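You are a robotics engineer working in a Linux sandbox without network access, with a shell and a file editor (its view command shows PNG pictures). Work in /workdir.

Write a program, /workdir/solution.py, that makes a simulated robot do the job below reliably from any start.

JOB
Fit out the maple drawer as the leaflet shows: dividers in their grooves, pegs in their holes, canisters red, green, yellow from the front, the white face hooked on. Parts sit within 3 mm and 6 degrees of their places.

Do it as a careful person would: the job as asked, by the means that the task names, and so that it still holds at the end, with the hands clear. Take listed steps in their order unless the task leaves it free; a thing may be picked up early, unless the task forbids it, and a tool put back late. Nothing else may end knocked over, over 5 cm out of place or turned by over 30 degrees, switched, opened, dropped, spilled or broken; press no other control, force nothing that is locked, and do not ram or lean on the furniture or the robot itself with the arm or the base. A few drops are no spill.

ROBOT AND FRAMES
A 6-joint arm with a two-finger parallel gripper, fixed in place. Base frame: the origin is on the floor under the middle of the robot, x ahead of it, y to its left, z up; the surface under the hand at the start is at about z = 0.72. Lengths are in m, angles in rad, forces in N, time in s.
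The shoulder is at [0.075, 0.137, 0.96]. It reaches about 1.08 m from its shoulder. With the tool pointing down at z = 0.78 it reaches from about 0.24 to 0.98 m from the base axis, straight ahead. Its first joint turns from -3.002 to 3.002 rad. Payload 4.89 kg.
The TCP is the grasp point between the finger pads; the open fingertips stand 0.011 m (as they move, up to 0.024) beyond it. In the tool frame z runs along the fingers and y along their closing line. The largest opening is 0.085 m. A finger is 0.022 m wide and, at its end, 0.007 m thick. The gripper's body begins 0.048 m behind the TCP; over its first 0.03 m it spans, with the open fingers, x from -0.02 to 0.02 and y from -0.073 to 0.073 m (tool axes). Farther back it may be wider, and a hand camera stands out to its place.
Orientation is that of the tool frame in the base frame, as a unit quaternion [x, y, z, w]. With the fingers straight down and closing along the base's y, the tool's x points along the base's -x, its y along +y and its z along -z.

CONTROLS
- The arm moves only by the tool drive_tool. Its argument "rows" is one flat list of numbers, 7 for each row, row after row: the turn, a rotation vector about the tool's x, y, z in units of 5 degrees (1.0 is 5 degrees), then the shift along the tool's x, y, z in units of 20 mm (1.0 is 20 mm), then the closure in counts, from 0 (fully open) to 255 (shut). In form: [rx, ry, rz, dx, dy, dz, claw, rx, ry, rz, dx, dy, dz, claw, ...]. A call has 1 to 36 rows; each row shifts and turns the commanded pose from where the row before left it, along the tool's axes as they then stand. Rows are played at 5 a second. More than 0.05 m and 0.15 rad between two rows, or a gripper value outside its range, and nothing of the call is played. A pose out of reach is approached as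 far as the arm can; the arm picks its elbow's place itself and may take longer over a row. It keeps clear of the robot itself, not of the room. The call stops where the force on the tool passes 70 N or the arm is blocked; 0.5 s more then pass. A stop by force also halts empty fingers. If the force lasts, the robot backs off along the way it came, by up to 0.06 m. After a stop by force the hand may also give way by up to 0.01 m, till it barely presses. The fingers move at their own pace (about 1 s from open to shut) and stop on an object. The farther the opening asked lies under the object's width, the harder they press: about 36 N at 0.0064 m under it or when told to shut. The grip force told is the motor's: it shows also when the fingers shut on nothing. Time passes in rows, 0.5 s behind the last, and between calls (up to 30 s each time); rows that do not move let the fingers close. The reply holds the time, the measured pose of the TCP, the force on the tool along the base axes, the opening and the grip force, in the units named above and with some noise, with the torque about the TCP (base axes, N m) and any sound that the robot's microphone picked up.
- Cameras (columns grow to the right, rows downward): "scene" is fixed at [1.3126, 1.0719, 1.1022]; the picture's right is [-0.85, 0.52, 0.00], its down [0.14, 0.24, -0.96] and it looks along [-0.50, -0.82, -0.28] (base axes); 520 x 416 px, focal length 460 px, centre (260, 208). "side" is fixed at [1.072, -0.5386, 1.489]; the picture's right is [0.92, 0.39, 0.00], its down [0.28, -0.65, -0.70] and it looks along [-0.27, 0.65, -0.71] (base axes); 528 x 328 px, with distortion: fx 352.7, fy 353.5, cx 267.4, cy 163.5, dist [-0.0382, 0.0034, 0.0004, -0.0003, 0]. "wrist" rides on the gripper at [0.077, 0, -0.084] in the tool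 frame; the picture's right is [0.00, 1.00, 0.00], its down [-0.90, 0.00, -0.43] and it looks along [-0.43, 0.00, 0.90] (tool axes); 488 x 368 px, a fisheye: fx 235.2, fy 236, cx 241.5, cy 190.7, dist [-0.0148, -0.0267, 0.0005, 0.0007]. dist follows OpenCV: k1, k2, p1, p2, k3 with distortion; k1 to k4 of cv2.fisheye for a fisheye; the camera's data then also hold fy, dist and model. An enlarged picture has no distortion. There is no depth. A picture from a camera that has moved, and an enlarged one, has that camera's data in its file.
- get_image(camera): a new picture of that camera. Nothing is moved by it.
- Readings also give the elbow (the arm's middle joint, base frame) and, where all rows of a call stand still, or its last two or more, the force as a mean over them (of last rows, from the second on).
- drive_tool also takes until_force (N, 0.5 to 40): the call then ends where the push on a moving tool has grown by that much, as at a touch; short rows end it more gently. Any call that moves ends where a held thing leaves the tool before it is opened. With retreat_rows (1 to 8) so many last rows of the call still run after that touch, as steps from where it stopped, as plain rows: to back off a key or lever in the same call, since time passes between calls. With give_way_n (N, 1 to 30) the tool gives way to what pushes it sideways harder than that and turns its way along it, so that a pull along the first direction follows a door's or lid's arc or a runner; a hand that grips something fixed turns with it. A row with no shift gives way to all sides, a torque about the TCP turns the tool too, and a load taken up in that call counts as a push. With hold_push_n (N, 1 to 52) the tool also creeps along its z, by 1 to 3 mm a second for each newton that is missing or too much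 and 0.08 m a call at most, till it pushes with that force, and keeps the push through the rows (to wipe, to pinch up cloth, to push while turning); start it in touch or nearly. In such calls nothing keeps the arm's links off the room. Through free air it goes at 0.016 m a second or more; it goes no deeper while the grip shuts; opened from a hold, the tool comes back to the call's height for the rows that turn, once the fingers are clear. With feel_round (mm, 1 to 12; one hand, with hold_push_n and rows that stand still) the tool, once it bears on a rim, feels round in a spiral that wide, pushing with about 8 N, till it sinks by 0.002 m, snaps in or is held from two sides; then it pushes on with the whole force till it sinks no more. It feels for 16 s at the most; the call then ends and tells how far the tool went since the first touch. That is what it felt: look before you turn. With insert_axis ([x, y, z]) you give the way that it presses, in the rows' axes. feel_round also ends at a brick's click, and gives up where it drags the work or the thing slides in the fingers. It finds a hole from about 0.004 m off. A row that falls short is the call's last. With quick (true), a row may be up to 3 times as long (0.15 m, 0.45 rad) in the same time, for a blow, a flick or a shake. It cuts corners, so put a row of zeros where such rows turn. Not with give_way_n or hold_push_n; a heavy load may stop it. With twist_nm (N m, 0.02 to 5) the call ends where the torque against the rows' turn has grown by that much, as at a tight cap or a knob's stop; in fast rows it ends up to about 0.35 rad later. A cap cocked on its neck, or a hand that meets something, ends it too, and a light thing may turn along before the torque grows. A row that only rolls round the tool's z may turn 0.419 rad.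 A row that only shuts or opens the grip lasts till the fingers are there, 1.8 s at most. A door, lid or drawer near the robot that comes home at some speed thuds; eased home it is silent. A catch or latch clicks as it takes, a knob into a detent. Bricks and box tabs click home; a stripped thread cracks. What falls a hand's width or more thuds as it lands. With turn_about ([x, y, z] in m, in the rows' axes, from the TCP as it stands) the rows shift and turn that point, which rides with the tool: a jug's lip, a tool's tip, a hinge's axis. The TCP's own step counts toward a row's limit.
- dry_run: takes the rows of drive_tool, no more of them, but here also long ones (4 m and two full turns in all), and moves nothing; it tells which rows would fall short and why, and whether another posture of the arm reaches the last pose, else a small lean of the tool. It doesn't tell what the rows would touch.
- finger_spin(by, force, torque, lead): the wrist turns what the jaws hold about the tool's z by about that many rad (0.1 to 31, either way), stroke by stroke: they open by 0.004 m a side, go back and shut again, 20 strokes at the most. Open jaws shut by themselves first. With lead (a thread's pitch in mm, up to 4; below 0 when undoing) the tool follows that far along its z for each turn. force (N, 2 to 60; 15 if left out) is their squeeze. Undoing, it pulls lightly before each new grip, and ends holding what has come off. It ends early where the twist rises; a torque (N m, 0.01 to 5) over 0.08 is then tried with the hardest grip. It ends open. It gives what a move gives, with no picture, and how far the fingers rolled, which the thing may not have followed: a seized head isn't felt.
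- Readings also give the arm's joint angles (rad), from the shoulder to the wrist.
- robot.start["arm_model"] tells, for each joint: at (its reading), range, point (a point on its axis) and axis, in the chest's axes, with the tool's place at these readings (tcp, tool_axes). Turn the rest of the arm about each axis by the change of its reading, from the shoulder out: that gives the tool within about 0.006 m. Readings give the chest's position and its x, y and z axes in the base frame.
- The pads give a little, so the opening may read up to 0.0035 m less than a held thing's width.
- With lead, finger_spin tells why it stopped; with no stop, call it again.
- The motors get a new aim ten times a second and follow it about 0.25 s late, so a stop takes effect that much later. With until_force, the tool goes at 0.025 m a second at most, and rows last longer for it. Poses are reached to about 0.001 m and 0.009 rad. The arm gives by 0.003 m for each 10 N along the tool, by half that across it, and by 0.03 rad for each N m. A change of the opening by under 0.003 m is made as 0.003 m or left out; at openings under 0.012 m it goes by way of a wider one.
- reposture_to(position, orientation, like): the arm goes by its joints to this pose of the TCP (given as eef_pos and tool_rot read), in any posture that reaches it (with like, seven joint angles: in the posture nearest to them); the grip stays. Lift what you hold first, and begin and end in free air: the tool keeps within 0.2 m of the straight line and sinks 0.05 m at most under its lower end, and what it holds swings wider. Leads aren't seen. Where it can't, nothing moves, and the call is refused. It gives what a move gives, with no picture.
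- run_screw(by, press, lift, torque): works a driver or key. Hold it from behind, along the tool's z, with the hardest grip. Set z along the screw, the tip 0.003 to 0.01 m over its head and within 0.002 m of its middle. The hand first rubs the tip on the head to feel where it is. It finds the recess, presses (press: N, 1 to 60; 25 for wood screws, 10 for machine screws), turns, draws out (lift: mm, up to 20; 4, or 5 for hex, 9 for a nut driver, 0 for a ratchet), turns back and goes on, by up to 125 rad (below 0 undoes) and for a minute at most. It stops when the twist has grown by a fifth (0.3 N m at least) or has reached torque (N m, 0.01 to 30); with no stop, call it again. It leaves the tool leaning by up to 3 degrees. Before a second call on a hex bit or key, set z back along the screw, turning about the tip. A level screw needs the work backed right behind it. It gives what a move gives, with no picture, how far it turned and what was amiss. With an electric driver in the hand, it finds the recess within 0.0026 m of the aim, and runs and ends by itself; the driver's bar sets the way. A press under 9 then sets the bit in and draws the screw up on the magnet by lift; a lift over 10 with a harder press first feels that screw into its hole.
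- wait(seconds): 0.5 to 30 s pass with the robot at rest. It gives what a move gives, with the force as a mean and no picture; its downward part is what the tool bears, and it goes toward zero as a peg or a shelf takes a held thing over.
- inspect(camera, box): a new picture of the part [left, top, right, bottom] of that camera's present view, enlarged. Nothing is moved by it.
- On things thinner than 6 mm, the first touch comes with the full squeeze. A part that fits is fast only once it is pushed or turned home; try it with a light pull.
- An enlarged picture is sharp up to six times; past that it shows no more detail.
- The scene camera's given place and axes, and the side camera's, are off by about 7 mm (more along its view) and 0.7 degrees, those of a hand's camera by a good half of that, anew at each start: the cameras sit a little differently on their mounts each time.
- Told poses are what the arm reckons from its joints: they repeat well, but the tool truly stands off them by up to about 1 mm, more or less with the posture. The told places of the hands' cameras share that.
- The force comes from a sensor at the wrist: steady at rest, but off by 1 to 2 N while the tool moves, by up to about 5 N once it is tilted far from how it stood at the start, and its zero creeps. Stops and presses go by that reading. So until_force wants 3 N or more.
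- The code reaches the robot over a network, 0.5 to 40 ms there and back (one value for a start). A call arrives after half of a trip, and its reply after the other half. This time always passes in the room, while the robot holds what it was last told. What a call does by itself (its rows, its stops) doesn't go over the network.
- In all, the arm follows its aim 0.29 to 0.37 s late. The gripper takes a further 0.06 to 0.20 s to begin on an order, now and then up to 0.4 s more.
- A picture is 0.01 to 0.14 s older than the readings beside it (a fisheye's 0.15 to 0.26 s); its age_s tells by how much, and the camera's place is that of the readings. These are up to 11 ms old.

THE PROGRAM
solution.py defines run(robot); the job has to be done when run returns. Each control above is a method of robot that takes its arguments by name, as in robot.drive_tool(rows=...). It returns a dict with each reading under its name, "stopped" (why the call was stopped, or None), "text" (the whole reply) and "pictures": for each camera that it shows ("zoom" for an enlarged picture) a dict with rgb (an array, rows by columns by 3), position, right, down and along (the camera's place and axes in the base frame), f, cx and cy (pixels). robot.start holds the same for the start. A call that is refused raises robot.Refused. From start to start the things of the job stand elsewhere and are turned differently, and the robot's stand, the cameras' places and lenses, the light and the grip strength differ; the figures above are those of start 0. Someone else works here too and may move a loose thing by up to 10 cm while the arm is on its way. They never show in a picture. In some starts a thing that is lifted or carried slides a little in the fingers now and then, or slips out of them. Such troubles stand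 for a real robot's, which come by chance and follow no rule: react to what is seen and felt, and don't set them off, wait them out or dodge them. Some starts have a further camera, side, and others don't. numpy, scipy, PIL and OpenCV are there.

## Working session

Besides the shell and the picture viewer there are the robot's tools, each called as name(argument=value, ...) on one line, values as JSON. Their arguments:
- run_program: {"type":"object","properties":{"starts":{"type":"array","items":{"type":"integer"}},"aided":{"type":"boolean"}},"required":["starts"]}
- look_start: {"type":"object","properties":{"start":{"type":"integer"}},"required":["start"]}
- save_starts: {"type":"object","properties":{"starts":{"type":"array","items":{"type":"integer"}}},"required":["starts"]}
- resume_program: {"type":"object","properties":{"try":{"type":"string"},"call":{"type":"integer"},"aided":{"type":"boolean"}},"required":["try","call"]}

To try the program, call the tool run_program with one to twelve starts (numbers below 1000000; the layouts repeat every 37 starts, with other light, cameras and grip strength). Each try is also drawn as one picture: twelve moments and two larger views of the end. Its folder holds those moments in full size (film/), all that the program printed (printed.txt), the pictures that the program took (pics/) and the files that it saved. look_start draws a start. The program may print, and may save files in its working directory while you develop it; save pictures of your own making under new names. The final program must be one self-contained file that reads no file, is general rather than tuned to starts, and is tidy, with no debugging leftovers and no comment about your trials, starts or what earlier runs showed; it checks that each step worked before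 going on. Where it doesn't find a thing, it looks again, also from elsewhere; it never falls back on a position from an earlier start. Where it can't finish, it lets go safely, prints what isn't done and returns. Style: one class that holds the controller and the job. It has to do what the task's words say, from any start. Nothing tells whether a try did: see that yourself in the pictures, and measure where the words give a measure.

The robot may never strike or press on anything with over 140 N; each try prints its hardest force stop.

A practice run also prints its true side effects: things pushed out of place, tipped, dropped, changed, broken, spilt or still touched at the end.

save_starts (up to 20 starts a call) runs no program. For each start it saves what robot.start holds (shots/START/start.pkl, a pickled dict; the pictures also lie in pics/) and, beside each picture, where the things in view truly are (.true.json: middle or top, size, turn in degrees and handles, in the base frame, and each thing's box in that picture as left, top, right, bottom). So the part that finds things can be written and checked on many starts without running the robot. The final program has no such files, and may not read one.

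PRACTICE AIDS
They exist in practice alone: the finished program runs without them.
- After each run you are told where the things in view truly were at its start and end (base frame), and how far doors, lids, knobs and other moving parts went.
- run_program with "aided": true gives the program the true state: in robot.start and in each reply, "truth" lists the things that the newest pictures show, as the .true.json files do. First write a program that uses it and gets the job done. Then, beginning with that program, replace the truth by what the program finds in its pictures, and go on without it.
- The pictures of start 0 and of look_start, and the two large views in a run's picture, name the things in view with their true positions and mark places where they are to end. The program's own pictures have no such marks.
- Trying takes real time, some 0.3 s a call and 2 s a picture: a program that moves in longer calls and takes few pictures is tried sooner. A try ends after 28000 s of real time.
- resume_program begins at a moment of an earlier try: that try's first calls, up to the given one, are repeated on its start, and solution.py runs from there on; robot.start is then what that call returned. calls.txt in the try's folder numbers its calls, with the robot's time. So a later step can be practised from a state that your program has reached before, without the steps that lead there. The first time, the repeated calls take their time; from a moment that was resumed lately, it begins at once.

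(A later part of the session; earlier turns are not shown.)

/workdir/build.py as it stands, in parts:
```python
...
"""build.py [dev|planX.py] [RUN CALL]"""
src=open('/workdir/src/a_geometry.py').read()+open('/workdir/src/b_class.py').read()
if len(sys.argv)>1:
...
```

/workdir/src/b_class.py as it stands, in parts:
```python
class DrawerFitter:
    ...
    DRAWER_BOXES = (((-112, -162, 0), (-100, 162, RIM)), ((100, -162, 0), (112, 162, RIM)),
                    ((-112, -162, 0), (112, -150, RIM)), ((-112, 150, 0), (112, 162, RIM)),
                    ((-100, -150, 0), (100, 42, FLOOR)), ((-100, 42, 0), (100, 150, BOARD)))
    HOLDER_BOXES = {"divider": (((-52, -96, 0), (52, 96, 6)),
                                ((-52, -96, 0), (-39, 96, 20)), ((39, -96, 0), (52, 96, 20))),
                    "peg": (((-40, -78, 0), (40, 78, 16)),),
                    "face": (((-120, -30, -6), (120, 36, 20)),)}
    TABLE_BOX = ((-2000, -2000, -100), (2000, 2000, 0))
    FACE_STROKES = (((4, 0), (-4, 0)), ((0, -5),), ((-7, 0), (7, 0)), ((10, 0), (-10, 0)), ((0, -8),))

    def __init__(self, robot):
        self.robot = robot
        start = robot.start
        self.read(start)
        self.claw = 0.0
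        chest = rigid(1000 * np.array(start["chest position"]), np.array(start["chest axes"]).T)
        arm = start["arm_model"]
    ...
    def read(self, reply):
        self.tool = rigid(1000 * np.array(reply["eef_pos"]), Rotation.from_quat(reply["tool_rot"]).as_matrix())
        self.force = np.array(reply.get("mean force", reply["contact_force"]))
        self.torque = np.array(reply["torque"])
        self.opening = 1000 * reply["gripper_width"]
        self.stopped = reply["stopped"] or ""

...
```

```bash
cd /workdir && sed -n "586,640p" runs/046_start112/dev.txt | grep -v "^    " | cut -c1-200
```

```text
  #281 t429.4 9r until_force=4 [674.5 617.7 780.8] F [-3.0, 0.3, -1.1] T [0.02, -0.44, -0.13] w69.2 stopped in row 9: the force on the tool changed by as much as was aske
> let_go yellow canister t429
  #282 t430.6 1r [674.5 617.7 780.9] F [-3.12, 0.35, -1.1] T [-0.05, -0.39, -0.13] w85.3 
  #283 t432.0 4r [655.9 611.3 819.1] F [-3.28, 0.19, -1.42] T [-0.03, -0.45, -0.16] w85.3 
  left (687.39 622.28 720.00|-87.22 0.00 0.00)
> take yellow canister t432
  #284 t435.2 13r [687.4 622.5 835. ] F [-1.11, -0.58, 0.12] T [0.04, -0.14, 0.0] w72.3 
> check_place yellow canister t435
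  = 8.074084247781165 q0.29 (-0.23 -0.89 0.52|5.23 0.03 -0.01)
  not taken cost 1 open 72 slant 0 grip (0.00 0.00 68.50|0.00 0.00 0.00) rest False
> take yellow canister t435
  #286 t436.5 3r [694.4 622.2 835.6] F [-1.02, -0.02, -0.14] T [0.0, -0.13, 0.01] w72.3 
> check_place yellow canister t436
  = 0.4388369038921444 q0.84 (-0.05 0.39 0.19|0.08 -0.04 0.01)
  #288 t437.7 2r [693.  622.4 820. ] F [-1.0, 0.0, 0.0] T [0.0, -0.15, 0.0] w72.3 
  #289 t439.7 7r until_force=5 [693.2 622.4 789.6] F [-0.7, -0.1, 0.1] T [0.02, -0.11, 0.02] w72.3 
  #290 t441.6 1r [693.1 622.4 789.6] F [-0.9, -0.29, 0.1] T [0.02, -0.12, 0.01] w52.0 
  #291 t442.9 3r [693.  622.4 809.3] F [-1.05, -0.34, -1.29] T [0.05, -0.15, 0.0] w52.0 
  took cost 2 open 72 slant 0 grip (0.00 0.00 68.50|0.00 0.00 0.00) rest False
> put_in yellow canister t443
  #292 t444.7 20r [693.4 569.7 909.4] F [-0.3, 0.1, -0.4] T [-0.01, -0.05, 0.01] w7.5 stopped in row 5: the held thing left the tool; the commanded pose is  heard: thud
yellow canister: the yellow canister slipped out of the fingers
> locate yellow canister t445
STATE 292
> find_strayed yellow canister t445
  #293 t445.9 3r [693.4 569.9 909.5] F [-0.38, 0.06, -0.4] T [-0.05, -0.04, 0.01] w0.0 
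  #294 t447.7 6r [707.2 585.6 955.4] F [-1.21, 0.01, 0.2] T [0.06, -0.17, 0.01] w85.3 
  #296 t450.8 12r [703.6 615.2 957.9] F [-1.03, -0.49, 0.19] T [0.06, -0.15, 0.02] w85.3 
  #298 t452.2 4r [661.2 600.1 955.7] F [-1.35, -0.1, -0.62] T [0.0, -0.22, -0.02] w85.3 
  #300 t455.3 12r [662.6 648.4 955. ] F [-1.43, -0.41, 0.02] T [0.03, -0.15, 0.01] w85.3 
  hunt [295, 297, 299, 301] [0.0, -0.02, -0.08] (699.12 235.81 728.35|-0.02 0.00 0.01) 2s
  #302 t462.0 19r [761.7 191.2 954.8] F [-0.9, -0.18, -0.49] T [0.0, -0.13, 0.01] w85.3 
  #304 t465.2 13r [833.1 240.  947.4] F [-0.41, -0.43, 0.75] T [0.1, 0.01, 0.01] w84.8 
  #306 t467.2 6r [726.5 225.  955.4] F [-1.48, -0.02, -0.26] T [-0.01, -0.2, -0.01] w85.3 
  #308 t470.2 12r [749.2 267.3 954.9] F [-1.13, -0.11, -0.46] T [0.0, -0.15, 0.01] w84.8 
  hunt [303, 305, 307, 309] [0.0, -0.02, -0.17] (693.75 569.67 840.85|85.06 0.08 -0.08) 2s
  #310 t478.2 25r [871.8 546.3 939.8] F [-1.9, 0.44, -0.33] T [-0.02, -0.27, -0.08] w85.3 
  #312 t481.4 13r [844.8 578.3 942.6] F [-2.35, 0.14, -0.85] T [-0.02, -0.34, -0.09] w85.3 
  #314 t484.7 13r [821.3 602.  936. ] F [-2.4, 0.55, -0.96] T [-0.11, -0.36, -0.09] w84.8 
  hunt [311, 313, 315] [0.0, -0.03, -0.04] (699.12 235.81 728.35|-0.02 0.00 0.01) 2s
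  #316 t492.0 24r [ 716.7  555.7 1018.1] F [-1.01, -0.16, -0.2] T [0.02, -0.12, 0.02] w84.8 
  #318 t495.2 13r [ 691.   602.4 1026.6] F [-0.83, -0.22, -0.31] T [0.01, -0.1, 0.01] w85.3 
  #320 t496.8 4r [ 634.2  581.8 1017.8] F [-1.65, 0.05, -0.78] T [-0.05, -0.23, -0.03] w84.8 
  #322 t500.0 13r [ 618.5  648.8 1015. ] F [-1.7, -0.11, -0.62] T [-0.08, -0.19, -0.02] w84.8 
  hunt [317, 319, 321, 323] [0.0, -0.02, -0.1] (699.12 235.81 728.35|-0.02 0.00 0.01) 2s
  #324 t506.6 19r [ 757.4  159.9 1018.2] F [-1.01, -0.04, -0.48] T [-0.03, -0.16, 0.01] w84.8 
  #326 t509.9 13r [ 809.2  231.5 1023.8] F [-0.47, -0.33, 0.22] T [0.07, -0.03, 0.02] w84.8 
  #328 t511.7 6r [ 694.3  220.3 1018. ] F [-1.91, 0.0, -0.5] T [-0.05, -0.27, -0.03] w85.3 
  #330 t514.9 13r [ 736.9  295.9 1018. ] F [-1.19, -0.2, -0.35] T [0.04, -0.16, 0.01] w85.3 
```

```bash
cd /workdir && cat planG.py; grep "hold_push\|^TR\|^H" runs/051_start108/dev.txt | cut -c1-170
```

```text
def PLAN(job):
    f=job.face; self=job; f.pose=job.drawer@f.place
    def tr(tag):
        out={}
        for cam in ('scene',):
            job.robot.get_image(camera=cam)
            for t in job.robot.truth:
                if 'face' in t['name'] or 'drawer box' in t['name']: out[t['name'][:5]]=[round(1000*c) for c in t['centre']]+[t['yaw'],t['tilt']]
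        print('TR',tag,out)
    print('H',job.feel_height(f))
    for off in (3,-3,4.5,-6,6,-7):
        above=self.aim
        self.set_fingers(32); self.glide([above@frame(z=35.5)],pace=8); self.set_fingers(0)
        up=shifted(self.aim,z=24); self.drive([up],pace=3,still=2); self.drive([up@frame(off)],pace=3,still=2); self.drive([shifted(up@frame(off),z=-10)],pace=3,still=2)
        self.set_fingers(28); self.glide([above])
        tr('placed %s'%off)
        print('H',job.feel_height(f))
        tr('end')
  #352 t552.2 14r hold_push_n=8 [980.9 130.4 842.8] F [-0.52, -0.34, 5.13] T [-0.01, 0.13, 0.01] w0.0 
  #353 t555.6 14r hold_push_n=10 [982.2 129.  836.7] F [-1.5, -2.01, 9.88] T [-0.01, 0.14, 0.07] w0.0 
H 0.5208211336969271
TR placed 3 {'white': [993, 139, 768, 91.0, 1], 'maple': [867, 136, 759, 91.0, 0]}
  #365 t575.1 14r hold_push_n=8 [981.4 130.1 836.9] F [-0.57, -0.25, 4.12] T [0.02, 0.14, 0.04] w0.0 
H 0.7309154781390816
TR end {'white': [993, 139, 767, 91.0, 1], 'maple': [867, 136, 759, 91.0, 0]}
TR placed -3 {'white': [991, 140, 768, 91.0, 1], 'maple': [865, 137, 759, 91.0, 0]}
  #378 t595.2 14r hold_push_n=8 [981.6 130.5 836.7] F [-1.06, -0.54, 4.06] T [0.19, 0.09, 0.06] w0.0 
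H 0.4973750445153655
TR end {'white': [992, 140, 767, 91.0, 1], 'maple': [865, 137, 759, 91.0, 0]}
TR placed 4.5 {'white': [992, 137, 768, 91.0, 1], 'maple': [866, 137, 759, 91.0, 0]}
  #391 t615.1 14r hold_push_n=8 [981.7 130.1 836.9] F [-0.18, -0.66, 4.21] T [0.06, 0.14, 0.01] w0.0 
H 0.7159981729403171
TR end {'white': [992, 137, 768, 91.0, 1], 'maple': [866, 137, 759, 91.0, 0]}
TR placed -6 {'white': [992, 136, 768, 90.0, 1], 'maple': [866, 135, 759, 90.0, 0]}
  #404 t635.3 14r hold_push_n=8 [981.5 130.  836.8] F [-0.96, -0.56, 4.19] T [0.1, 0.08, 0.06] w0.0 
H 0.6211657297608326
TR end {'white': [992, 136, 768, 90.0, 1], 'maple': [866, 135, 759, 90.0, 0]}
TR placed 6 {'white': [991, 142, 774, 90.0, 0], 'maple': [866, 135, 759, 90.0, 0]}
  #417 t654.7 14r hold_push_n=8 [981.2 130.4 842.8] F [-0.89, -0.42, 5.0] T [0.01, 0.17, 0.06] w0.0 
  #418 t658.1 14r hold_push_n=10 [982.2 130.1 842.7] F [0.33, 1.16, 10.33] T [0.05, 0.0, 0.09] w0.0 
  #419 t660.7 10r hold_push_n=10 [981.2 130.  842.8] F [-3.07, -1.08, 9.81] T [0.09, 0.15, 0.09] w0.0 
  #420 t664.9 18r hold_push_n=10 [982.1 133.4 842.6] F [1.71, 4.67, 10.17] T [0.19, -0.04, 0.03] w0.0 
  #421 t669.9 22r hold_push_n=10 [982.2 126.7 842.5] F [-0.3, -6.87, 10.07] T [0.0, 0.08, 0.04] w0.0 
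  #422 t673.4 14r hold_push_n=10 [980.4 129.8 842.6] F [-5.78, -1.15, 9.43] T [0.04, 0.17, 0.02] w0.0 
H 6.406541505898986
TR end {'white': [992, 140, 773, 90.0, 1], 'maple': [866, 135, 759, 90.0, 0]}
TR placed -7 {'white': [993, 138, 774, 90.0, 0], 'maple': [868, 135, 759, 90.0, 0]}
  #435 t693.3 14r hold_push_n=8 [981.5 129.6 842.8] F [-0.71, -0.49, 4.85] T [0.02, 0.08, 0.0] w0.0 
  #436 t696.7 14r hold_push_n=10 [981.7 129.6 842.9] F [-0.57, -0.78, 10.18] T [0.02, 0.04, 0.07] w0.0 
  #437 t699.7 12r hold_push_n=10 [980.8 130.  842.7] F [-2.92, -0.92, 9.4] T [0.13, 0.04, 0.02] w0.0 
  #438 t703.9 18r hold_push_n=10 [981.6 132.6 842.9] F [0.35, 3.88, 10.06] T [0.1, 0.05, 0.02] w0.0 
  #439 t709.1 23r hold_push_n=10 [981.6 126.9 842.6] F [-2.26, -6.44, 9.69] T [0.12, 0.03, 0.07] w0.0 
  #440 t712.5 14r hold_push_n=10 [980.8 129.5 842.3] F [-3.83, -1.87, 9.38] T [0.09, 0.17, 0.04] w0.0 
H 6.12082113369695
TR end {'white': [994, 139, 773, 90.0, 1], 'maple': [868, 135, 759, 90.0, 0]}
```

```bash
cd /workdir && cp -r src src_v13 && python3 - <<'E'
p='src/b_class.py'; s=open(p).read()
old="FACE_STROKES = (((4, 0), (-4, 0)), ((0, -5),), ((-7, 0), (7, 0)), ((10, 0), (-10, 0)), ((0, -8),))"
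new="FACE_STROKES = (((4, 0), (-4, 0)), ((0, -5),), ((-8, 0), (8, 0)), ((0, -8),), ((13, 0), (-13, 0)))"
assert old in s
open(p,'w').write(s.replace(old,new))
E
python3 build.py dev
```

```text
(no output)
```

run_program(starts=[63,65,68,71,94,95,96,97,98,99,100,101])

```text
start 63: the program ran to its end; ended at 543 s after 340 calls; force stops 0; side effects: none; picture: runs/052_start63/film.png
truly, at the start (base frame, m): long notched divider middle [0.774, -0.123, 0.748], turned 103.0 degrees; long plain divider middle [0.766, -0.084, 0.748], turned 103.0 degrees; long plain divider middle [0.783, -0.162, 0.748], turned 103.0 degrees; short notched divider middle [0.801, -0.24, 0.748], turned 103.0 degrees; short notched divider middle [0.792, -0.201, 0.748], turned 103.0 degrees; walnut cup peg middle [0.616, -0.227, 0.759], turned 93.0 degrees; walnut cup peg middle [0.568, -0.229, 0.759], turned 93.0 degrees; walnut cup peg middle [0.613, -0.172, 0.759], turned 93.0 degrees; walnut cup peg middle [0.566, -0.174, 0.759], turned 93.0 degrees; walnut cup peg middle [0.611, -0.117, 0.759], turned 93.0 degrees; walnut cup peg middle [0.563, -0.119, 0.759], turned 93.0 degrees; red canister middle [0.721, 0.475, 0.754], turned -6.0 degrees; green canister middle [0.507, 0.46, 0.754], turned -180.0 degrees; yellow canister middle [0.86, 0.462, 0.754], turned -151.0 degrees; white drawer face middle [0.735, 0.351, 0.771], turned 175.0 degrees; leaflet middle [0.417, 0.076, 0.853], turned 94.0 degrees
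truly, at the end (base frame, m): long notched divider middle [0.716, 0.037, 0.75], turned 90.0 degrees; long plain divider middle [0.716, 0.104, 0.75], turned 90.0 degrees; long plain divider middle [0.716, 0.167, 0.75], turned 90.0 degrees; short notched divider middle [0.751, 0.037, 0.75], turned 180.0 degrees; short notched divider middle [0.682, 0.037, 0.75], turned -180.0 degrees; walnut cup peg middle [0.654, 0.253, 0.763], turned 120.0 degrees; walnut cup peg middle [0.715, 0.199, 0.763], turned 121.0 degrees; walnut cup peg middle [0.654, 0.199, 0.763], turned 120.0 degrees; walnut cup peg middle [0.778, 0.253, 0.763], turned 120.0 degrees; walnut cup peg middle [0.715, 0.253, 0.763], turned 120.0 degrees; walnut cup peg middle [0.778, 0.2, 0.763], turned 122.0 degrees; red canister middle [0.782, 0.136, 0.762], turned -90.0 degrees; green canister middle [0.716, 0.136, 0.762], turned 90.0 degrees; yellow canister middle [0.65, 0.135, 0.762], turned 90.0 degrees; white drawer face middle [0.842, 0.131, 0.768], turned 90.0 degrees; maple drawer box middle [0.716, 0.13, 0.759], turned 90.0 degrees
The drawer is fitted out.

END t544 real 655 done xxxxxxxxxxxxxxx

start 65: the program ran to its end; ended at 605 s after 396 calls; force stops 0; side effects: none; picture: runs/052_start65/film.png
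truly, at the start (base frame, m): long notched divider middle [0.858, -0.133, 0.748], turned 89.0 degrees; long plain divider middle [0.859, -0.093, 0.748], turned 89.0 degrees; long plain divider middle [0.857, -0.173, 0.748], turned 89.0 degrees; short notched divider middle [0.856, -0.253, 0.748], turned 89.0 degrees; short notched divider middle [0.856, -0.213, 0.748], turned 89.0 degrees; walnut cup peg middle [0.66, -0.248, 0.759], turned 64.0 degrees; walnut cup peg middle [0.616, -0.227, 0.759], turned 64.0 degrees; walnut cup peg middle [0.684, -0.198, 0.759], turned 64.0 degrees; walnut cup peg middle [0.64, -0.177, 0.759], turned 64.0 degrees; walnut cup peg middle [0.707, -0.149, 0.759], turned 64.0 degrees; walnut cup peg middle [0.664, -0.128, 0.759], turned 64.0 degrees; red canister middle [0.751, 0.571, 0.754], turned 83.0 degrees; green canister middle [0.541, 0.569, 0.754], turned -83.0 degrees; yellow canister middle [0.866, 0.576, 0.754], turned 70.0 degrees; white drawer face middle [0.747, 0.479, 0.771], turned 180.0 degrees; white tube bulb middle [0.645, -0.46, 0.775], turned 90.0 degrees
truly, at the end (base frame, m): long notched divider middle [0.765, 0.087, 0.75], turned 90.0 degrees; long plain divider middle [0.766, 0.154, 0.75], turned 90.0 degrees; long plain divider middle [0.766, 0.217, 0.75], turned 90.0 degrees; short notched divider middle [0.799, 0.087, 0.75], turned 180.0 degrees; short notched divider middle [0.731, 0.087, 0.75], turned 180.0 degrees; walnut cup peg middle [0.703, 0.304, 0.763], turned 50.0 degrees; walnut cup peg middle [0.765, 0.249, 0.763], turned 90.0 degrees; walnut cup peg middle [0.704, 0.249, 0.763], turned 90.0 degrees; walnut cup peg middle [0.827, 0.303, 0.763], turned 90.0 degrees; walnut cup peg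 middle [0.765, 0.304, 0.763], turned 90.0 degrees; walnut cup peg middle [0.828, 0.249, 0.763], turned 90.0 degrees; red canister middle [0.831, 0.186, 0.762], turned 90.0 degrees; green canister middle [0.765, 0.185, 0.762], turned -90.0 degrees; yellow canister middle [0.7, 0.185, 0.762], turned 90.0 degrees; white drawer face middle [0.891, 0.18, 0.767], turned 90.0 degrees; maple drawer box middle [0.765, 0.18, 0.759], turned 90.0 degrees
peg 6: the peg 6 slipped out of the fingers
yellow canister: the yellow canister slipped out of the fingers
The drawer is fitted out.

END t605 real 710 done xxxxxxxxxxxxxxx

start 68: the program ran to its end; ended at 505 s after 321 calls; force stops 0; side effects: none; picture: runs/052_start68/film.png
truly, at the start (base frame, m): long notched divider middle [0.758, -0.029, 0.748], turned 99.0 degrees; long plain divider middle [0.752, 0.01, 0.748], turned 99.0 degrees; long plain divider middle [0.764, -0.069, 0.748], turned 99.0 degrees; short notched divider middle [0.776, -0.148, 0.748], turned 99.0 degrees; short notched divider middle [0.77, -0.109, 0.748], turned 99.0 degrees; walnut cup peg middle [0.603, -0.043, 0.759], turned 98.0 degrees; walnut cup peg middle [0.556, -0.05, 0.759], turned 98.0 degrees; walnut cup peg middle [0.595, 0.012, 0.759], turned 98.0 degrees; walnut cup peg middle [0.547, 0.005, 0.759], turned 98.0 degrees; walnut cup peg middle [0.587, 0.066, 0.759], turned 98.0 degrees; walnut cup peg middle [0.539, 0.059, 0.759], turned 98.0 degrees; red canister middle [0.704, 0.665, 0.754], turned 77.0 degrees; green canister middle [0.575, 0.654, 0.754], turned -24.0 degrees; yellow canister middle [0.825, 0.652, 0.754], turned 145.0 degrees; white drawer face middle [0.712, 0.539, 0.771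], turned -172.0 degrees; leaflet middle [0.365, 0.292, 0.853], turned 90.0 degrees
truly, at the end (base frame, m): long notched divider middle [0.715, 0.187, 0.75], turned 90.0 degrees; long plain divider middle [0.715, 0.254, 0.75], turned 90.0 degrees; long plain divider middle [0.716, 0.317, 0.75], turned 90.0 degrees; short notched divider middle [0.749, 0.187, 0.75], turned -180.0 degrees; short notched divider middle [0.681, 0.187, 0.75], turned -180.0 degrees; walnut cup peg middle [0.653, 0.403, 0.763], turned 120.0 degrees; walnut cup peg middle [0.715, 0.349, 0.763], turned 121.0 degrees; walnut cup peg middle [0.654, 0.349, 0.763], turned 120.0 degrees; walnut cup peg middle [0.777, 0.403, 0.763], turned 121.0 degrees; walnut cup peg middle [0.716, 0.403, 0.763], turned 90.0 degrees; walnut cup peg middle [0.777, 0.349, 0.763], turned 90.0 degrees; red canister middle [0.782, 0.285, 0.762], turned 90.0 degrees; green canister middle [0.715, 0.285, 0.762], turned -90.0 degrees; yellow canister middle [0.65, 0.284, 0.762], turned 90.0 degrees; white drawer face middle [0.841, 0.279, 0.768], turned 90.0 degrees; maple drawer box middle [0.715, 0.28, 0.759], turned 90.0 degrees
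The drawer is fitted out.

END t505 real 630 done xxxxxxxxxxxxxxx

start 71: the program ran to its end; ended at 527 s after 335 calls; force stops 0; side effects: none; picture: runs/052_start71/film.png
truly, at the start (base frame, m): long notched divider middle [0.933, -0.151, 0.748], turned 88.0 degrees; long plain divider middle [0.934, -0.111, 0.748], turned 88.0 degrees; long plain divider middle [0.932, -0.191, 0.748], turned 88.0 degrees; short notched divider middle [0.93, -0.271, 0.748], turned 88.0 degrees; short notched divider middle [0.931, -0.231, 0.748], turned 88.0 degrees; walnut cup peg middle [0.645, -0.227, 0.759], turned 65.0 degrees; walnut cup peg middle [0.601, -0.207, 0.759], turned 65.0 degrees; walnut cup peg middle [0.668, -0.177, 0.759], turned 65.0 degrees; walnut cup peg middle [0.624, -0.157, 0.759], turned 65.0 degrees; walnut cup peg middle [0.691, -0.127, 0.759], turned 65.0 degrees; walnut cup peg middle [0.647, -0.107, 0.759], turned 65.0 degrees; red canister middle [0.865, 0.521, 0.754], turned 105.0 degrees; green canister middle [0.777, 0.454, 0.754], turned -12.0 degrees; yellow canister middle [0.996, 0.494, 0.754], turned 74.0 degrees; white drawer face middle [0.862, 0.347, 0.771], turned -179.0 degrees; peg block middle [0.646, -0.167, 0.728], turned 65.0 degrees
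truly, at the end (base frame, m): long notched divider middle [0.865, 0.038, 0.75], turned 90.0 degrees; long plain divider middle [0.866, 0.103, 0.75], turned 90.0 degrees; long plain divider middle [0.865, 0.166, 0.75], turned 90.0 degrees; short notched divider middle [0.899, 0.037, 0.75], turned 180.0 degrees; short notched divider middle [0.832, 0.037, 0.75], turned 180.0 degrees; walnut cup peg middle [0.804, 0.253, 0.763], turned 90.0 degrees; walnut cup peg middle [0.866, 0.199, 0.763], turned 90.0 degrees; walnut cup peg middle [0.804, 0.199, 0.763], turned 90.0 degrees; walnut cup peg middle [0.927, 0.253, 0.763], turned 91.0 degrees; walnut cup peg middle [0.866, 0.253, 0.763], turned 91.0 degrees; walnut cup peg middle [0.927, 0.199, 0.763], turned 90.0 degrees; red canister middle [0.932, 0.135, 0.762], turned 90.0 degrees; green canister middle [0.866, 0.136, 0.762], turned -90.0 degrees; yellow canister middle [0.801, 0.136, 0.762], turned 90.0 degrees; white drawer face middle [0.991, 0.13, 0.768], turned 90.0 degrees
The drawer is fitted out.

END t526 real 637 done xxxxxxxxxxxxxxx

start 94: the program ran to its end; ended at 599 s after 391 calls; force stops 0; side effects: none; picture: runs/052_start94/film.png
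truly, at the start (base frame, m): long notched divider middle [0.893, -0.133, 0.748], turned 87.0 degrees; long plain divider middle [0.895, -0.094, 0.748], turned 87.0 degrees; long plain divider middle [0.891, -0.173, 0.748], turned 87.0 degrees; short notched divider middle [0.888, -0.253, 0.748], turned 87.0 degrees; short notched divider middle [0.889, -0.213, 0.748], turned 87.0 degrees; walnut cup peg middle [0.738, -0.139, 0.759], turned 109.0 degrees; walnut cup peg middle [0.693, -0.155, 0.759], turned 109.0 degrees; walnut cup peg middle [0.721, -0.087, 0.759], turned 109.0 degrees; walnut cup peg middle [0.675, -0.103, 0.759], turned 109.0 degrees; walnut cup peg middle [0.703, -0.035, 0.759], turned 109.0 degrees; walnut cup peg middle [0.657, -0.051, 0.759], turned 109.0 degrees; red canister middle [0.815, 0.565, 0.754], turned 90.0 degrees; green canister middle [0.69, 0.557, 0.754], turned 40.0 degrees; yellow canister middle [0.913, 0.568, 0.754], turned 109.0 degrees; white drawer face middle [0.82, 0.411, 0.771], turned -174.0 degrees; white tube bulb middle [0.695, -0.46, 0.775], turned 90.0 degrees
truly, at the end (base frame, m): long notched divider middle [0.815, 0.087, 0.75], turned 90.0 degrees; long plain divider middle [0.816, 0.153, 0.75], turned 90.0 degrees; long plain divider middle [0.816, 0.216, 0.75], turned 90.0 degrees; short notched divider middle [0.848, 0.087, 0.75], turned 180.0 degrees; short notched divider middle [0.781, 0.087, 0.75], turned 180.0 degrees; walnut cup peg middle [0.754, 0.303, 0.763], turned 119.0 degrees; walnut cup peg middle [0.815, 0.249, 0.763], turned 120.0 degrees; walnut cup peg middle [0.754, 0.249, 0.763], turned 120.0 degrees; walnut cup peg middle [0.877, 0.303, 0.763], turned 120.0 degrees; walnut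 cup peg middle [0.815, 0.303, 0.763], turned 120.0 degrees; walnut cup peg middle [0.878, 0.248, 0.763], turned 119.0 degrees; red canister middle [0.881, 0.186, 0.762], turned 90.0 degrees; green canister middle [0.815, 0.185, 0.762], turned 90.0 degrees; yellow canister middle [0.75, 0.185, 0.762], turned 90.0 degrees; white drawer face middle [0.941, 0.179, 0.768], turned 90.0 degrees; maple drawer box middle [0.815, 0.18, 0.759], turned 90.0 degrees
first plain divider: the first plain divider slipped out of the fingers
yellow canister: the yellow canister slipped out of the fingers
The drawer is fitted out.

END t599 real 757 done xxxxxxxxxxxxxxx

start 95: the program ran to its end; ended at 481 s after 307 calls; force stops 0; side effects: none; picture: runs/052_start95/film.png
truly, at the start (base frame, m): long notched divider middle [0.811, -0.144, 0.748], turned 84.0 degrees; long plain divider middle [0.815, -0.104, 0.748], turned 84.0 degrees; long plain divider middle [0.807, -0.184, 0.748], turned 84.0 degrees; short notched divider middle [0.799, -0.263, 0.748], turned 84.0 degrees; short notched divider middle [0.803, -0.223, 0.748], turned 84.0 degrees; walnut cup peg middle [0.653, -0.276, 0.759], turned 83.0 degrees; walnut cup peg middle [0.606, -0.27, 0.759], turned 83.0 degrees; walnut cup peg middle [0.66, -0.221, 0.759], turned 83.0 degrees; walnut cup peg middle [0.613, -0.216, 0.759], turned 83.0 degrees; walnut cup peg middle [0.667, -0.167, 0.759], turned 83.0 degrees; walnut cup peg middle [0.619, -0.161, 0.759], turned 83.0 degrees; red canister middle [0.759, 0.493, 0.754], turned 58.0 degrees; green canister middle [0.601, 0.499, 0.754], turned -80.0 degrees; yellow canister middle [0.925, 0.469, 0.754], turned 87.0 degrees; white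 drawer face middle [0.723, 0.387, 0.771], turned 179.0 degrees; peg block middle [0.636, -0.218, 0.728], turned 83.0 degrees
truly, at the end (base frame, m): long notched divider middle [0.766, 0.038, 0.75], turned 90.0 degrees; long plain divider middle [0.766, 0.103, 0.75], turned 90.0 degrees; long plain divider middle [0.766, 0.167, 0.75], turned 90.0 degrees; short notched divider middle [0.8, 0.037, 0.75], turned 180.0 degrees; short notched divider middle [0.732, 0.038, 0.75], turned 180.0 degrees; walnut cup peg middle [0.703, 0.254, 0.763], turned 121.0 degrees; walnut cup peg middle [0.766, 0.198, 0.763], turned 121.0 degrees; walnut cup peg middle [0.704, 0.199, 0.763], turned 122.0 degrees; walnut cup peg middle [0.827, 0.253, 0.763], turned 121.0 degrees; walnut cup peg middle [0.765, 0.253, 0.763], turned 121.0 degrees; walnut cup peg middle [0.827, 0.199, 0.763], turned 121.0 degrees; red canister middle [0.832, 0.135, 0.762], turned 90.0 degrees; green canister middle [0.766, 0.135, 0.762], turned -90.0 degrees; yellow canister middle [0.701, 0.134, 0.762], turned -90.0 degrees; white drawer face middle [0.891, 0.13, 0.768], turned 90.0 degrees; maple drawer box middle [0.765, 0.13, 0.759], turned 90.0 degrees
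The drawer is fitted out.

END t481 real 611 done xxxxxxxxxxxxxxx

start 96: the program ran to its end; ended at 2749 s after 1438 calls; force stops 0; side effects: none; picture: runs/052_start96/film.png
truly, at the start (base frame, m): long notched divider middle [0.906, -0.103, 0.748], turned 85.0 degrees; long plain divider middle [0.91, -0.063, 0.748], turned 85.0 degrees; long plain divider middle [0.903, -0.143, 0.748], turned 85.0 degrees; short notched divider middle [0.895, -0.222, 0.748], turned 85.0 degrees; short notched divider middle [0.899, -0.183, 0.748], turned 85.0 degrees; walnut cup peg middle [0.691, -0.169, 0.759], turned 95.0 degrees; walnut cup peg middle [0.643, -0.174, 0.759], turned 95.0 degrees; walnut cup peg middle [0.685, -0.114, 0.759], turned 95.0 degrees; walnut cup peg middle [0.638, -0.119, 0.759], turned 95.0 degrees; walnut cup peg middle [0.68, -0.06, 0.759], turned 95.0 degrees; walnut cup peg middle [0.633, -0.064, 0.759], turned 95.0 degrees; red canister middle [0.799, 0.575, 0.754], turned 89.0 degrees; green canister middle [0.63, 0.555, 0.754], turned 56.0 degrees; yellow canister middle [0.891, 0.556, 0.754], turned 75.0 degrees; white drawer face middle [0.733, 0.46, 0.771], turned 178.0 degrees; leaflet middle [0.495, 0.163, 0.853], turned 91.0 degrees
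truly, at the end (base frame, m): long notched divider middle [0.816, 0.085, 0.75], turned 91.0 degrees; long plain divider middle [0.816, 0.151, 0.75], turned 91.0 degrees; long plain divider middle [0.815, 0.214, 0.75], turned 91.0 degrees; short notched divider middle [0.851, 0.086, 0.75], turned -180.0 degrees; short notched divider middle [0.783, 0.085, 0.75], turned -179.0 degrees; walnut cup peg middle [0.751, 0.299, 0.763], turned 143.0 degrees; walnut cup peg middle [0.815, 0.246, 0.763], turned 122.0 degrees; walnut cup peg middle [0.752, 0.245, 0.763], turned 122.0 degrees; walnut cup peg middle [0.875, 0.301, 0.763], turned 122.0 degrees; walnut cup peg middle [0.814, 0.3, 0.763], turned 147.0 degrees; walnut cup peg middle [0.876, 0.247, 0.763], turned 121.0 degrees; red canister middle [0.88, 0.183, 0.762], turned 91.0 degrees; green canister middle [0.816, 0.183, 0.762], turned 91.0 degrees; yellow canister middle [0.749, 0.182, 0.762], turned 91.0 degrees; white drawer face middle [0.745, 0.413, 0.746], turned -180.0 degrees; drawer front rest middle [0.733, 0.487, 0.733], turned 90.0 degrees
yellow canister: the yellow canister was not found
yellow canister: the yellow canister was not found
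yellow canister: the yellow canister was not found
yellow canister: the yellow canister was not found
yellow canister: the yellow canister was not found
Not done: yellow canister, white face

END t2748 real 2660 done xxxxxxxxxxxxx--

start 97: the program ran to its end; ended at 453 s after 301 calls; force stops 0; side effects: none; picture: runs/052_start97/film.png
truly, at the start (base frame, m): long notched divider middle [0.881, -0.199, 0.748], turned 91.0 degrees; long plain divider middle [0.88, -0.159, 0.748], turned 91.0 degrees; long plain divider middle [0.882, -0.239, 0.748], turned 91.0 degrees; short notched divider middle [0.884, -0.319, 0.748], turned 91.0 degrees; short notched divider middle [0.883, -0.279, 0.748], turned 91.0 degrees; walnut cup peg middle [0.734, -0.28, 0.759], turned 94.0 degrees; walnut cup peg middle [0.686, -0.283, 0.759], turned 94.0 degrees; walnut cup peg middle [0.73, -0.226, 0.759], turned 94.0 degrees; walnut cup peg middle [0.683, -0.229, 0.759], turned 94.0 degrees; walnut cup peg middle [0.727, -0.171, 0.759], turned 94.0 degrees; walnut cup peg middle [0.679, -0.174, 0.759], turned 94.0 degrees; red canister middle [0.804, 0.486, 0.754], turned 130.0 degrees; green canister middle [0.704, 0.492, 0.754], turned 98.0 degrees; yellow canister middle [0.911, 0.473, 0.754], turned 69.0 degrees; white drawer face middle [0.776, 0.343, 0.771], turned -168.0 degrees; leaflet middle [0.502, 0.018, 0.853], turned 97.0 degrees
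truly, at the end (base frame, m): long notched divider middle [0.816, -0.013, 0.75], turned 90.0 degrees; long plain divider middle [0.815, 0.053, 0.75], turned 90.0 degrees; long plain divider middle [0.815, 0.117, 0.75], turned 90.0 degrees; short notched divider middle [0.85, -0.013, 0.75], turned 180.0 degrees; short notched divider middle [0.782, -0.013, 0.75], turned 180.0 degrees; walnut cup peg middle [0.754, 0.202, 0.763], turned 121.0 degrees; walnut cup peg middle [0.815, 0.15, 0.763], turned 121.0 degrees; walnut cup peg middle [0.753, 0.149, 0.763], turned 121.0 degrees; walnut cup peg middle [0.878, 0.203, 0.763], turned 120.0 degrees; walnut cup peg middle [0.815, 0.203, 0.763], turned 120.0 degrees; walnut cup peg middle [0.877, 0.149, 0.763], turned 121.0 degrees; red canister middle [0.882, 0.086, 0.762], turned 90.0 degrees; green canister middle [0.815, 0.085, 0.762], turned 90.0 degrees; yellow canister middle [0.751, 0.084, 0.762], turned -90.0 degrees; white drawer face middle [0.941, 0.08, 0.768], turned 90.0 degrees; maple drawer box middle [0.815, 0.08, 0.759], turned 90.0 degrees
The drawer is fitted out.

END t453 real 593 done xxxxxxxxxxxxxxx

start 98: the program ran to its end; ended at 772 s after 481 calls; force stops 0; side effects: none; picture: runs/052_start98/film.png
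truly, at the start (base frame, m): long notched divider middle [0.896, -0.17, 0.748], turned 83.0 degrees; long plain divider middle [0.901, -0.13, 0.748], turned 83.0 degrees; long plain divider middle [0.891, -0.209, 0.748], turned 83.0 degrees; short notched divider middle [0.881, -0.289, 0.748], turned 83.0 degrees; short notched divider middle [0.886, -0.249, 0.748], turned 83.0 degrees; walnut cup peg middle [0.676, -0.289, 0.759], turned 87.0 degrees; walnut cup peg middle [0.628, -0.286, 0.759], turned 87.0 degrees; walnut cup peg middle [0.679, -0.234, 0.759], turned 87.0 degrees; walnut cup peg middle [0.631, -0.232, 0.759], turned 87.0 degrees; walnut cup peg middle [0.682, -0.179, 0.759], turned 87.0 degrees; walnut cup peg middle [0.634, -0.177, 0.759], turned 87.0 degrees; red canister middle [0.82, 0.42, 0.754], turned 92.0 degrees; green canister middle [0.649, 0.477, 0.754], turned 54.0 degrees; yellow canister middle [0.936, 0.429, 0.754], turned 124.0 degrees; white drawer face middle [0.797, 0.322, 0.771], turned 175.0 degrees; leaflet middle [0.473, 0.066, 0.853], turned 87.0 degrees
truly, at the end (base frame, m): long notched divider middle [0.813, -0.012, 0.75], turned 90.0 degrees; long plain divider middle [0.814, 0.053, 0.75], turned 90.0 degrees; long plain divider middle [0.815, 0.117, 0.75], turned 90.0 degrees; short notched divider middle [0.847, -0.012, 0.75], turned 180.0 degrees; short notched divider middle [0.779, -0.011, 0.75], turned 180.0 degrees; walnut cup peg middle [0.753, 0.203, 0.763], turned 121.0 degrees; walnut cup peg middle [0.814, 0.149, 0.763], turned 121.0 degrees; walnut cup peg middle [0.753, 0.15, 0.763], turned 121.0 degrees; walnut cup peg middle [0.876, 0.203, 0.763], turned 121.0 degrees; walnut cup peg middle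 [0.815, 0.203, 0.763], turned 121.0 degrees; walnut cup peg middle [0.877, 0.149, 0.763], turned 121.0 degrees; red canister middle [0.88, 0.085, 0.762], turned 90.0 degrees; green canister middle [0.814, 0.085, 0.762], turned 90.0 degrees; yellow canister middle [0.75, 0.086, 0.762], turned 90.0 degrees; white drawer face middle [0.94, 0.078, 0.768], turned 90.0 degrees; maple drawer box middle [0.814, 0.08, 0.759], turned 90.0 degrees
first plain divider: the fingers did not shut on the first plain divider
first plain divider: the fingers did not shut on the first plain divider
back short divider: the back short divider slipped out of the fingers
red canister: the red canister slipped out of the fingers
white face: the white face slipped out of the fingers
The drawer is fitted out.

END t772 real 869 done xxxxxxxxxxxxxxx

start 99: the program ran to its end; ended at 462 s after 312 calls; force stops 0; side effects: none; picture: runs/052_start99/film.png
truly, at the start (base frame, m): long notched divider middle [0.819, -0.186, 0.748], turned 91.0 degrees; long plain divider middle [0.818, -0.146, 0.748], turned 91.0 degrees; long plain divider middle [0.82, -0.226, 0.748], turned 91.0 degrees; short notched divider middle [0.822, -0.306, 0.748], turned 91.0 degrees; short notched divider middle [0.821, -0.266, 0.748], turned 91.0 degrees; walnut cup peg middle [0.57, -0.266, 0.759], turned 66.0 degrees; walnut cup peg middle [0.526, -0.247, 0.759], turned 66.0 degrees; walnut cup peg middle [0.592, -0.216, 0.759], turned 66.0 degrees; walnut cup peg middle [0.548, -0.197, 0.759], turned 66.0 degrees; walnut cup peg middle [0.614, -0.166, 0.759], turned 66.0 degrees; walnut cup peg middle [0.57, -0.146, 0.759], turned 66.0 degrees; red canister middle [0.769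, 0.487, 0.754], turned 80.0 degrees; green canister middle [0.577, 0.493, 0.754], turned -10.0 degrees; yellow canister middle [0.91, 0.501, 0.754], turned 72.0 degrees; white drawer face middle [0.735, 0.39, 0.771], turned -180.0 degrees; peg block middle [0.57, -0.206, 0.728], turned 66.0 degrees
truly, at the end (base frame, m): long notched divider middle [0.765, 0.038, 0.75], turned 90.0 degrees; long plain divider middle [0.766, 0.104, 0.75], turned 90.0 degrees; long plain divider middle [0.766, 0.167, 0.75], turned 90.0 degrees; short notched divider middle [0.799, 0.039, 0.75], turned -180.0 degrees; short notched divider middle [0.732, 0.038, 0.751], turned 180.0 degrees; walnut cup peg middle [0.703, 0.254, 0.763], turned 90.0 degrees; walnut cup peg middle [0.765, 0.2, 0.763], turned 90.0 degrees; walnut cup peg middle [0.704, 0.199, 0.763], turned 90.0 degrees; walnut cup peg middle [0.827, 0.253, 0.763], turned 90.0 degrees; walnut cup peg middle [0.765, 0.253, 0.763], turned 90.0 degrees; walnut cup peg middle [0.827, 0.2, 0.763], turned 90.0 degrees; red canister middle [0.831, 0.135, 0.762], turned 90.0 degrees; green canister middle [0.765, 0.136, 0.762], turned -90.0 degrees; yellow canister middle [0.699, 0.135, 0.762], turned 90.0 degrees; white drawer face middle [0.891, 0.13, 0.768], turned 90.0 degrees; maple drawer box middle [0.765, 0.13, 0.759], turned 90.0 degrees
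The drawer is fitted out.

END t462 real 607 done xxxxxxxxxxxxxxx

start 100: the program ran to its end; ended at 476 s after 311 calls; force stops 0; side effects: none; picture: runs/052_start100/film.png
truly, at the start (base frame, m): long notched divider middle [0.774, -0.123, 0.748], turned 103.0 degrees; long plain divider middle [0.766, -0.084, 0.748], turned 103.0 degrees; long plain divider middle [0.783, -0.162, 0.748], turned 103.0 degrees; short notched divider middle [0.801, -0.24, 0.748], turned 103.0 degrees; short notched divider middle [0.792, -0.201, 0.748], turned 103.0 degrees; walnut cup peg middle [0.616, -0.227, 0.759], turned 93.0 degrees; walnut cup peg middle [0.568, -0.229, 0.759], turned 93.0 degrees; walnut cup peg middle [0.613, -0.172, 0.759], turned 93.0 degrees; walnut cup peg middle [0.566, -0.174, 0.759], turned 93.0 degrees; walnut cup peg middle [0.611, -0.117, 0.759], turned 93.0 degrees; walnut cup peg middle [0.563, -0.119, 0.759], turned 93.0 degrees; red canister middle [0.721, 0.475, 0.754], turned -6.0 degrees; green canister middle [0.507, 0.46, 0.754], turned -180.0 degrees; yellow canister middle [0.86, 0.462, 0.754], turned -151.0 degrees; white drawer face middle [0.735, 0.351, 0.771], turned 175.0 degrees; leaflet middle [0.417, 0.076, 0.853], turned 94.0 degrees
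truly, at the end (base frame, m): long notched divider middle [0.716, 0.038, 0.75], turned 90.0 degrees; long plain divider middle [0.716, 0.104, 0.75], turned 90.0 degrees; long plain divider middle [0.716, 0.167, 0.75], turned 90.0 degrees; short notched divider middle [0.75, 0.037, 0.75], turned 180.0 degrees; short notched divider middle [0.682, 0.037, 0.75], turned 180.0 degrees; walnut cup peg middle [0.653, 0.253, 0.763], turned 120.0 degrees; walnut cup peg middle [0.716, 0.2, 0.763], turned 120.0 degrees; walnut cup peg middle [0.654, 0.199, 0.763], turned 120.0 degrees; walnut cup peg middle [0.777, 0.254, 0.763], turned 120.0 degrees; walnut cup peg middle [0.715, 0.253, 0.763], turned 121.0 degrees; walnut cup peg middle [0.777, 0.2, 0.763], turned 121.0 degrees; red canister middle [0.781, 0.135, 0.762], turned -90.0 degrees; green canister middle [0.716, 0.136, 0.762], turned 90.0 degrees; yellow canister middle [0.65, 0.135, 0.762], turned 90.0 degrees; white drawer face middle [0.841, 0.131, 0.768], turned 90.0 degrees; maple drawer box middle [0.715, 0.13, 0.759], turned 90.0 degrees
The drawer is fitted out.

END t476 real 586 done xxxxxxxxxxxxxxx

start 101: the program ran to its end; ended at 415 s after 265 calls; force stops 0; side effects: none; picture: runs/052_start101/film.png
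truly, at the start (base frame, m): long notched divider middle [0.805, -0.006, 0.748], turned 86.0 degrees; long plain divider middle [0.808, 0.034, 0.748], turned 86.0 degrees; long plain divider middle [0.803, -0.046, 0.748], turned 86.0 degrees; short notched divider middle [0.797, -0.126, 0.748], turned 86.0 degrees; short notched divider middle [0.8, -0.086, 0.748], turned 86.0 degrees; walnut cup peg middle [0.659, -0.108, 0.759], turned 95.0 degrees; walnut cup peg middle [0.611, -0.111, 0.759], turned 95.0 degrees; walnut cup peg middle [0.654, -0.053, 0.759], turned 95.0 degrees; walnut cup peg middle [0.607, -0.057, 0.759], turned 95.0 degrees; walnut cup peg middle [0.65, 0.002, 0.759], turned 95.0 degrees; walnut cup peg middle [0.602, -0.002, 0.759], turned 95.0 degrees; red canister middle [0.752, 0.684, 0.754], turned 92.0 degrees; green canister middle [0.595, 0.634, 0.754], turned 67.0 degrees; yellow canister middle [0.849, 0.646, 0.754], turned 104.0 degrees; white drawer face middle [0.746, 0.525, 0.771], turned -175.0 degrees; leaflet middle [0.437, 0.232, 0.853], turned 88.0 degrees
truly, at the end (base frame, m): long notched divider middle [0.765, 0.187, 0.75], turned 90.0 degrees; long plain divider middle [0.766, 0.253, 0.75], turned 90.0 degrees; long plain divider middle [0.766, 0.316, 0.75], turned 90.0 degrees; short notched divider middle [0.799, 0.187, 0.75], turned 180.0 degrees; short notched divider middle [0.731, 0.188, 0.75], turned 180.0 degrees; walnut cup peg middle [0.704, 0.403, 0.763], turned 121.0 degrees; walnut cup peg middle [0.766, 0.348, 0.763], turned 120.0 degrees; walnut cup peg middle [0.704, 0.349, 0.763], turned 121.0 degrees; walnut cup peg middle [0.828, 0.403, 0.763], turned 121.0 degrees; walnut cup peg middle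 [0.766, 0.403, 0.763], turned 91.0 degrees; walnut cup peg middle [0.828, 0.349, 0.763], turned 91.0 degrees; red canister middle [0.831, 0.285, 0.762], turned 90.0 degrees; green canister middle [0.766, 0.285, 0.762], turned 90.0 degrees; yellow canister middle [0.923, 0.703, 0.754], turned 104.0 degrees; white drawer face middle [0.746, 0.525, 0.771], turned -175.0 degrees; drawer front rest middle [0.746, 0.52, 0.733], turned 95.0 degrees
yellow canister: there is no way to grip the yellow canister
yellow canister: there is no way to grip the yellow canister
yellow canister: there is no way to grip the yellow canister
yellow canister: there is no way to grip the yellow canister
yellow canister: there is no way to grip the yellow canister
Not done: yellow canister, white face

END t415 real 516 done xxxxxxxxxxxxx--
```

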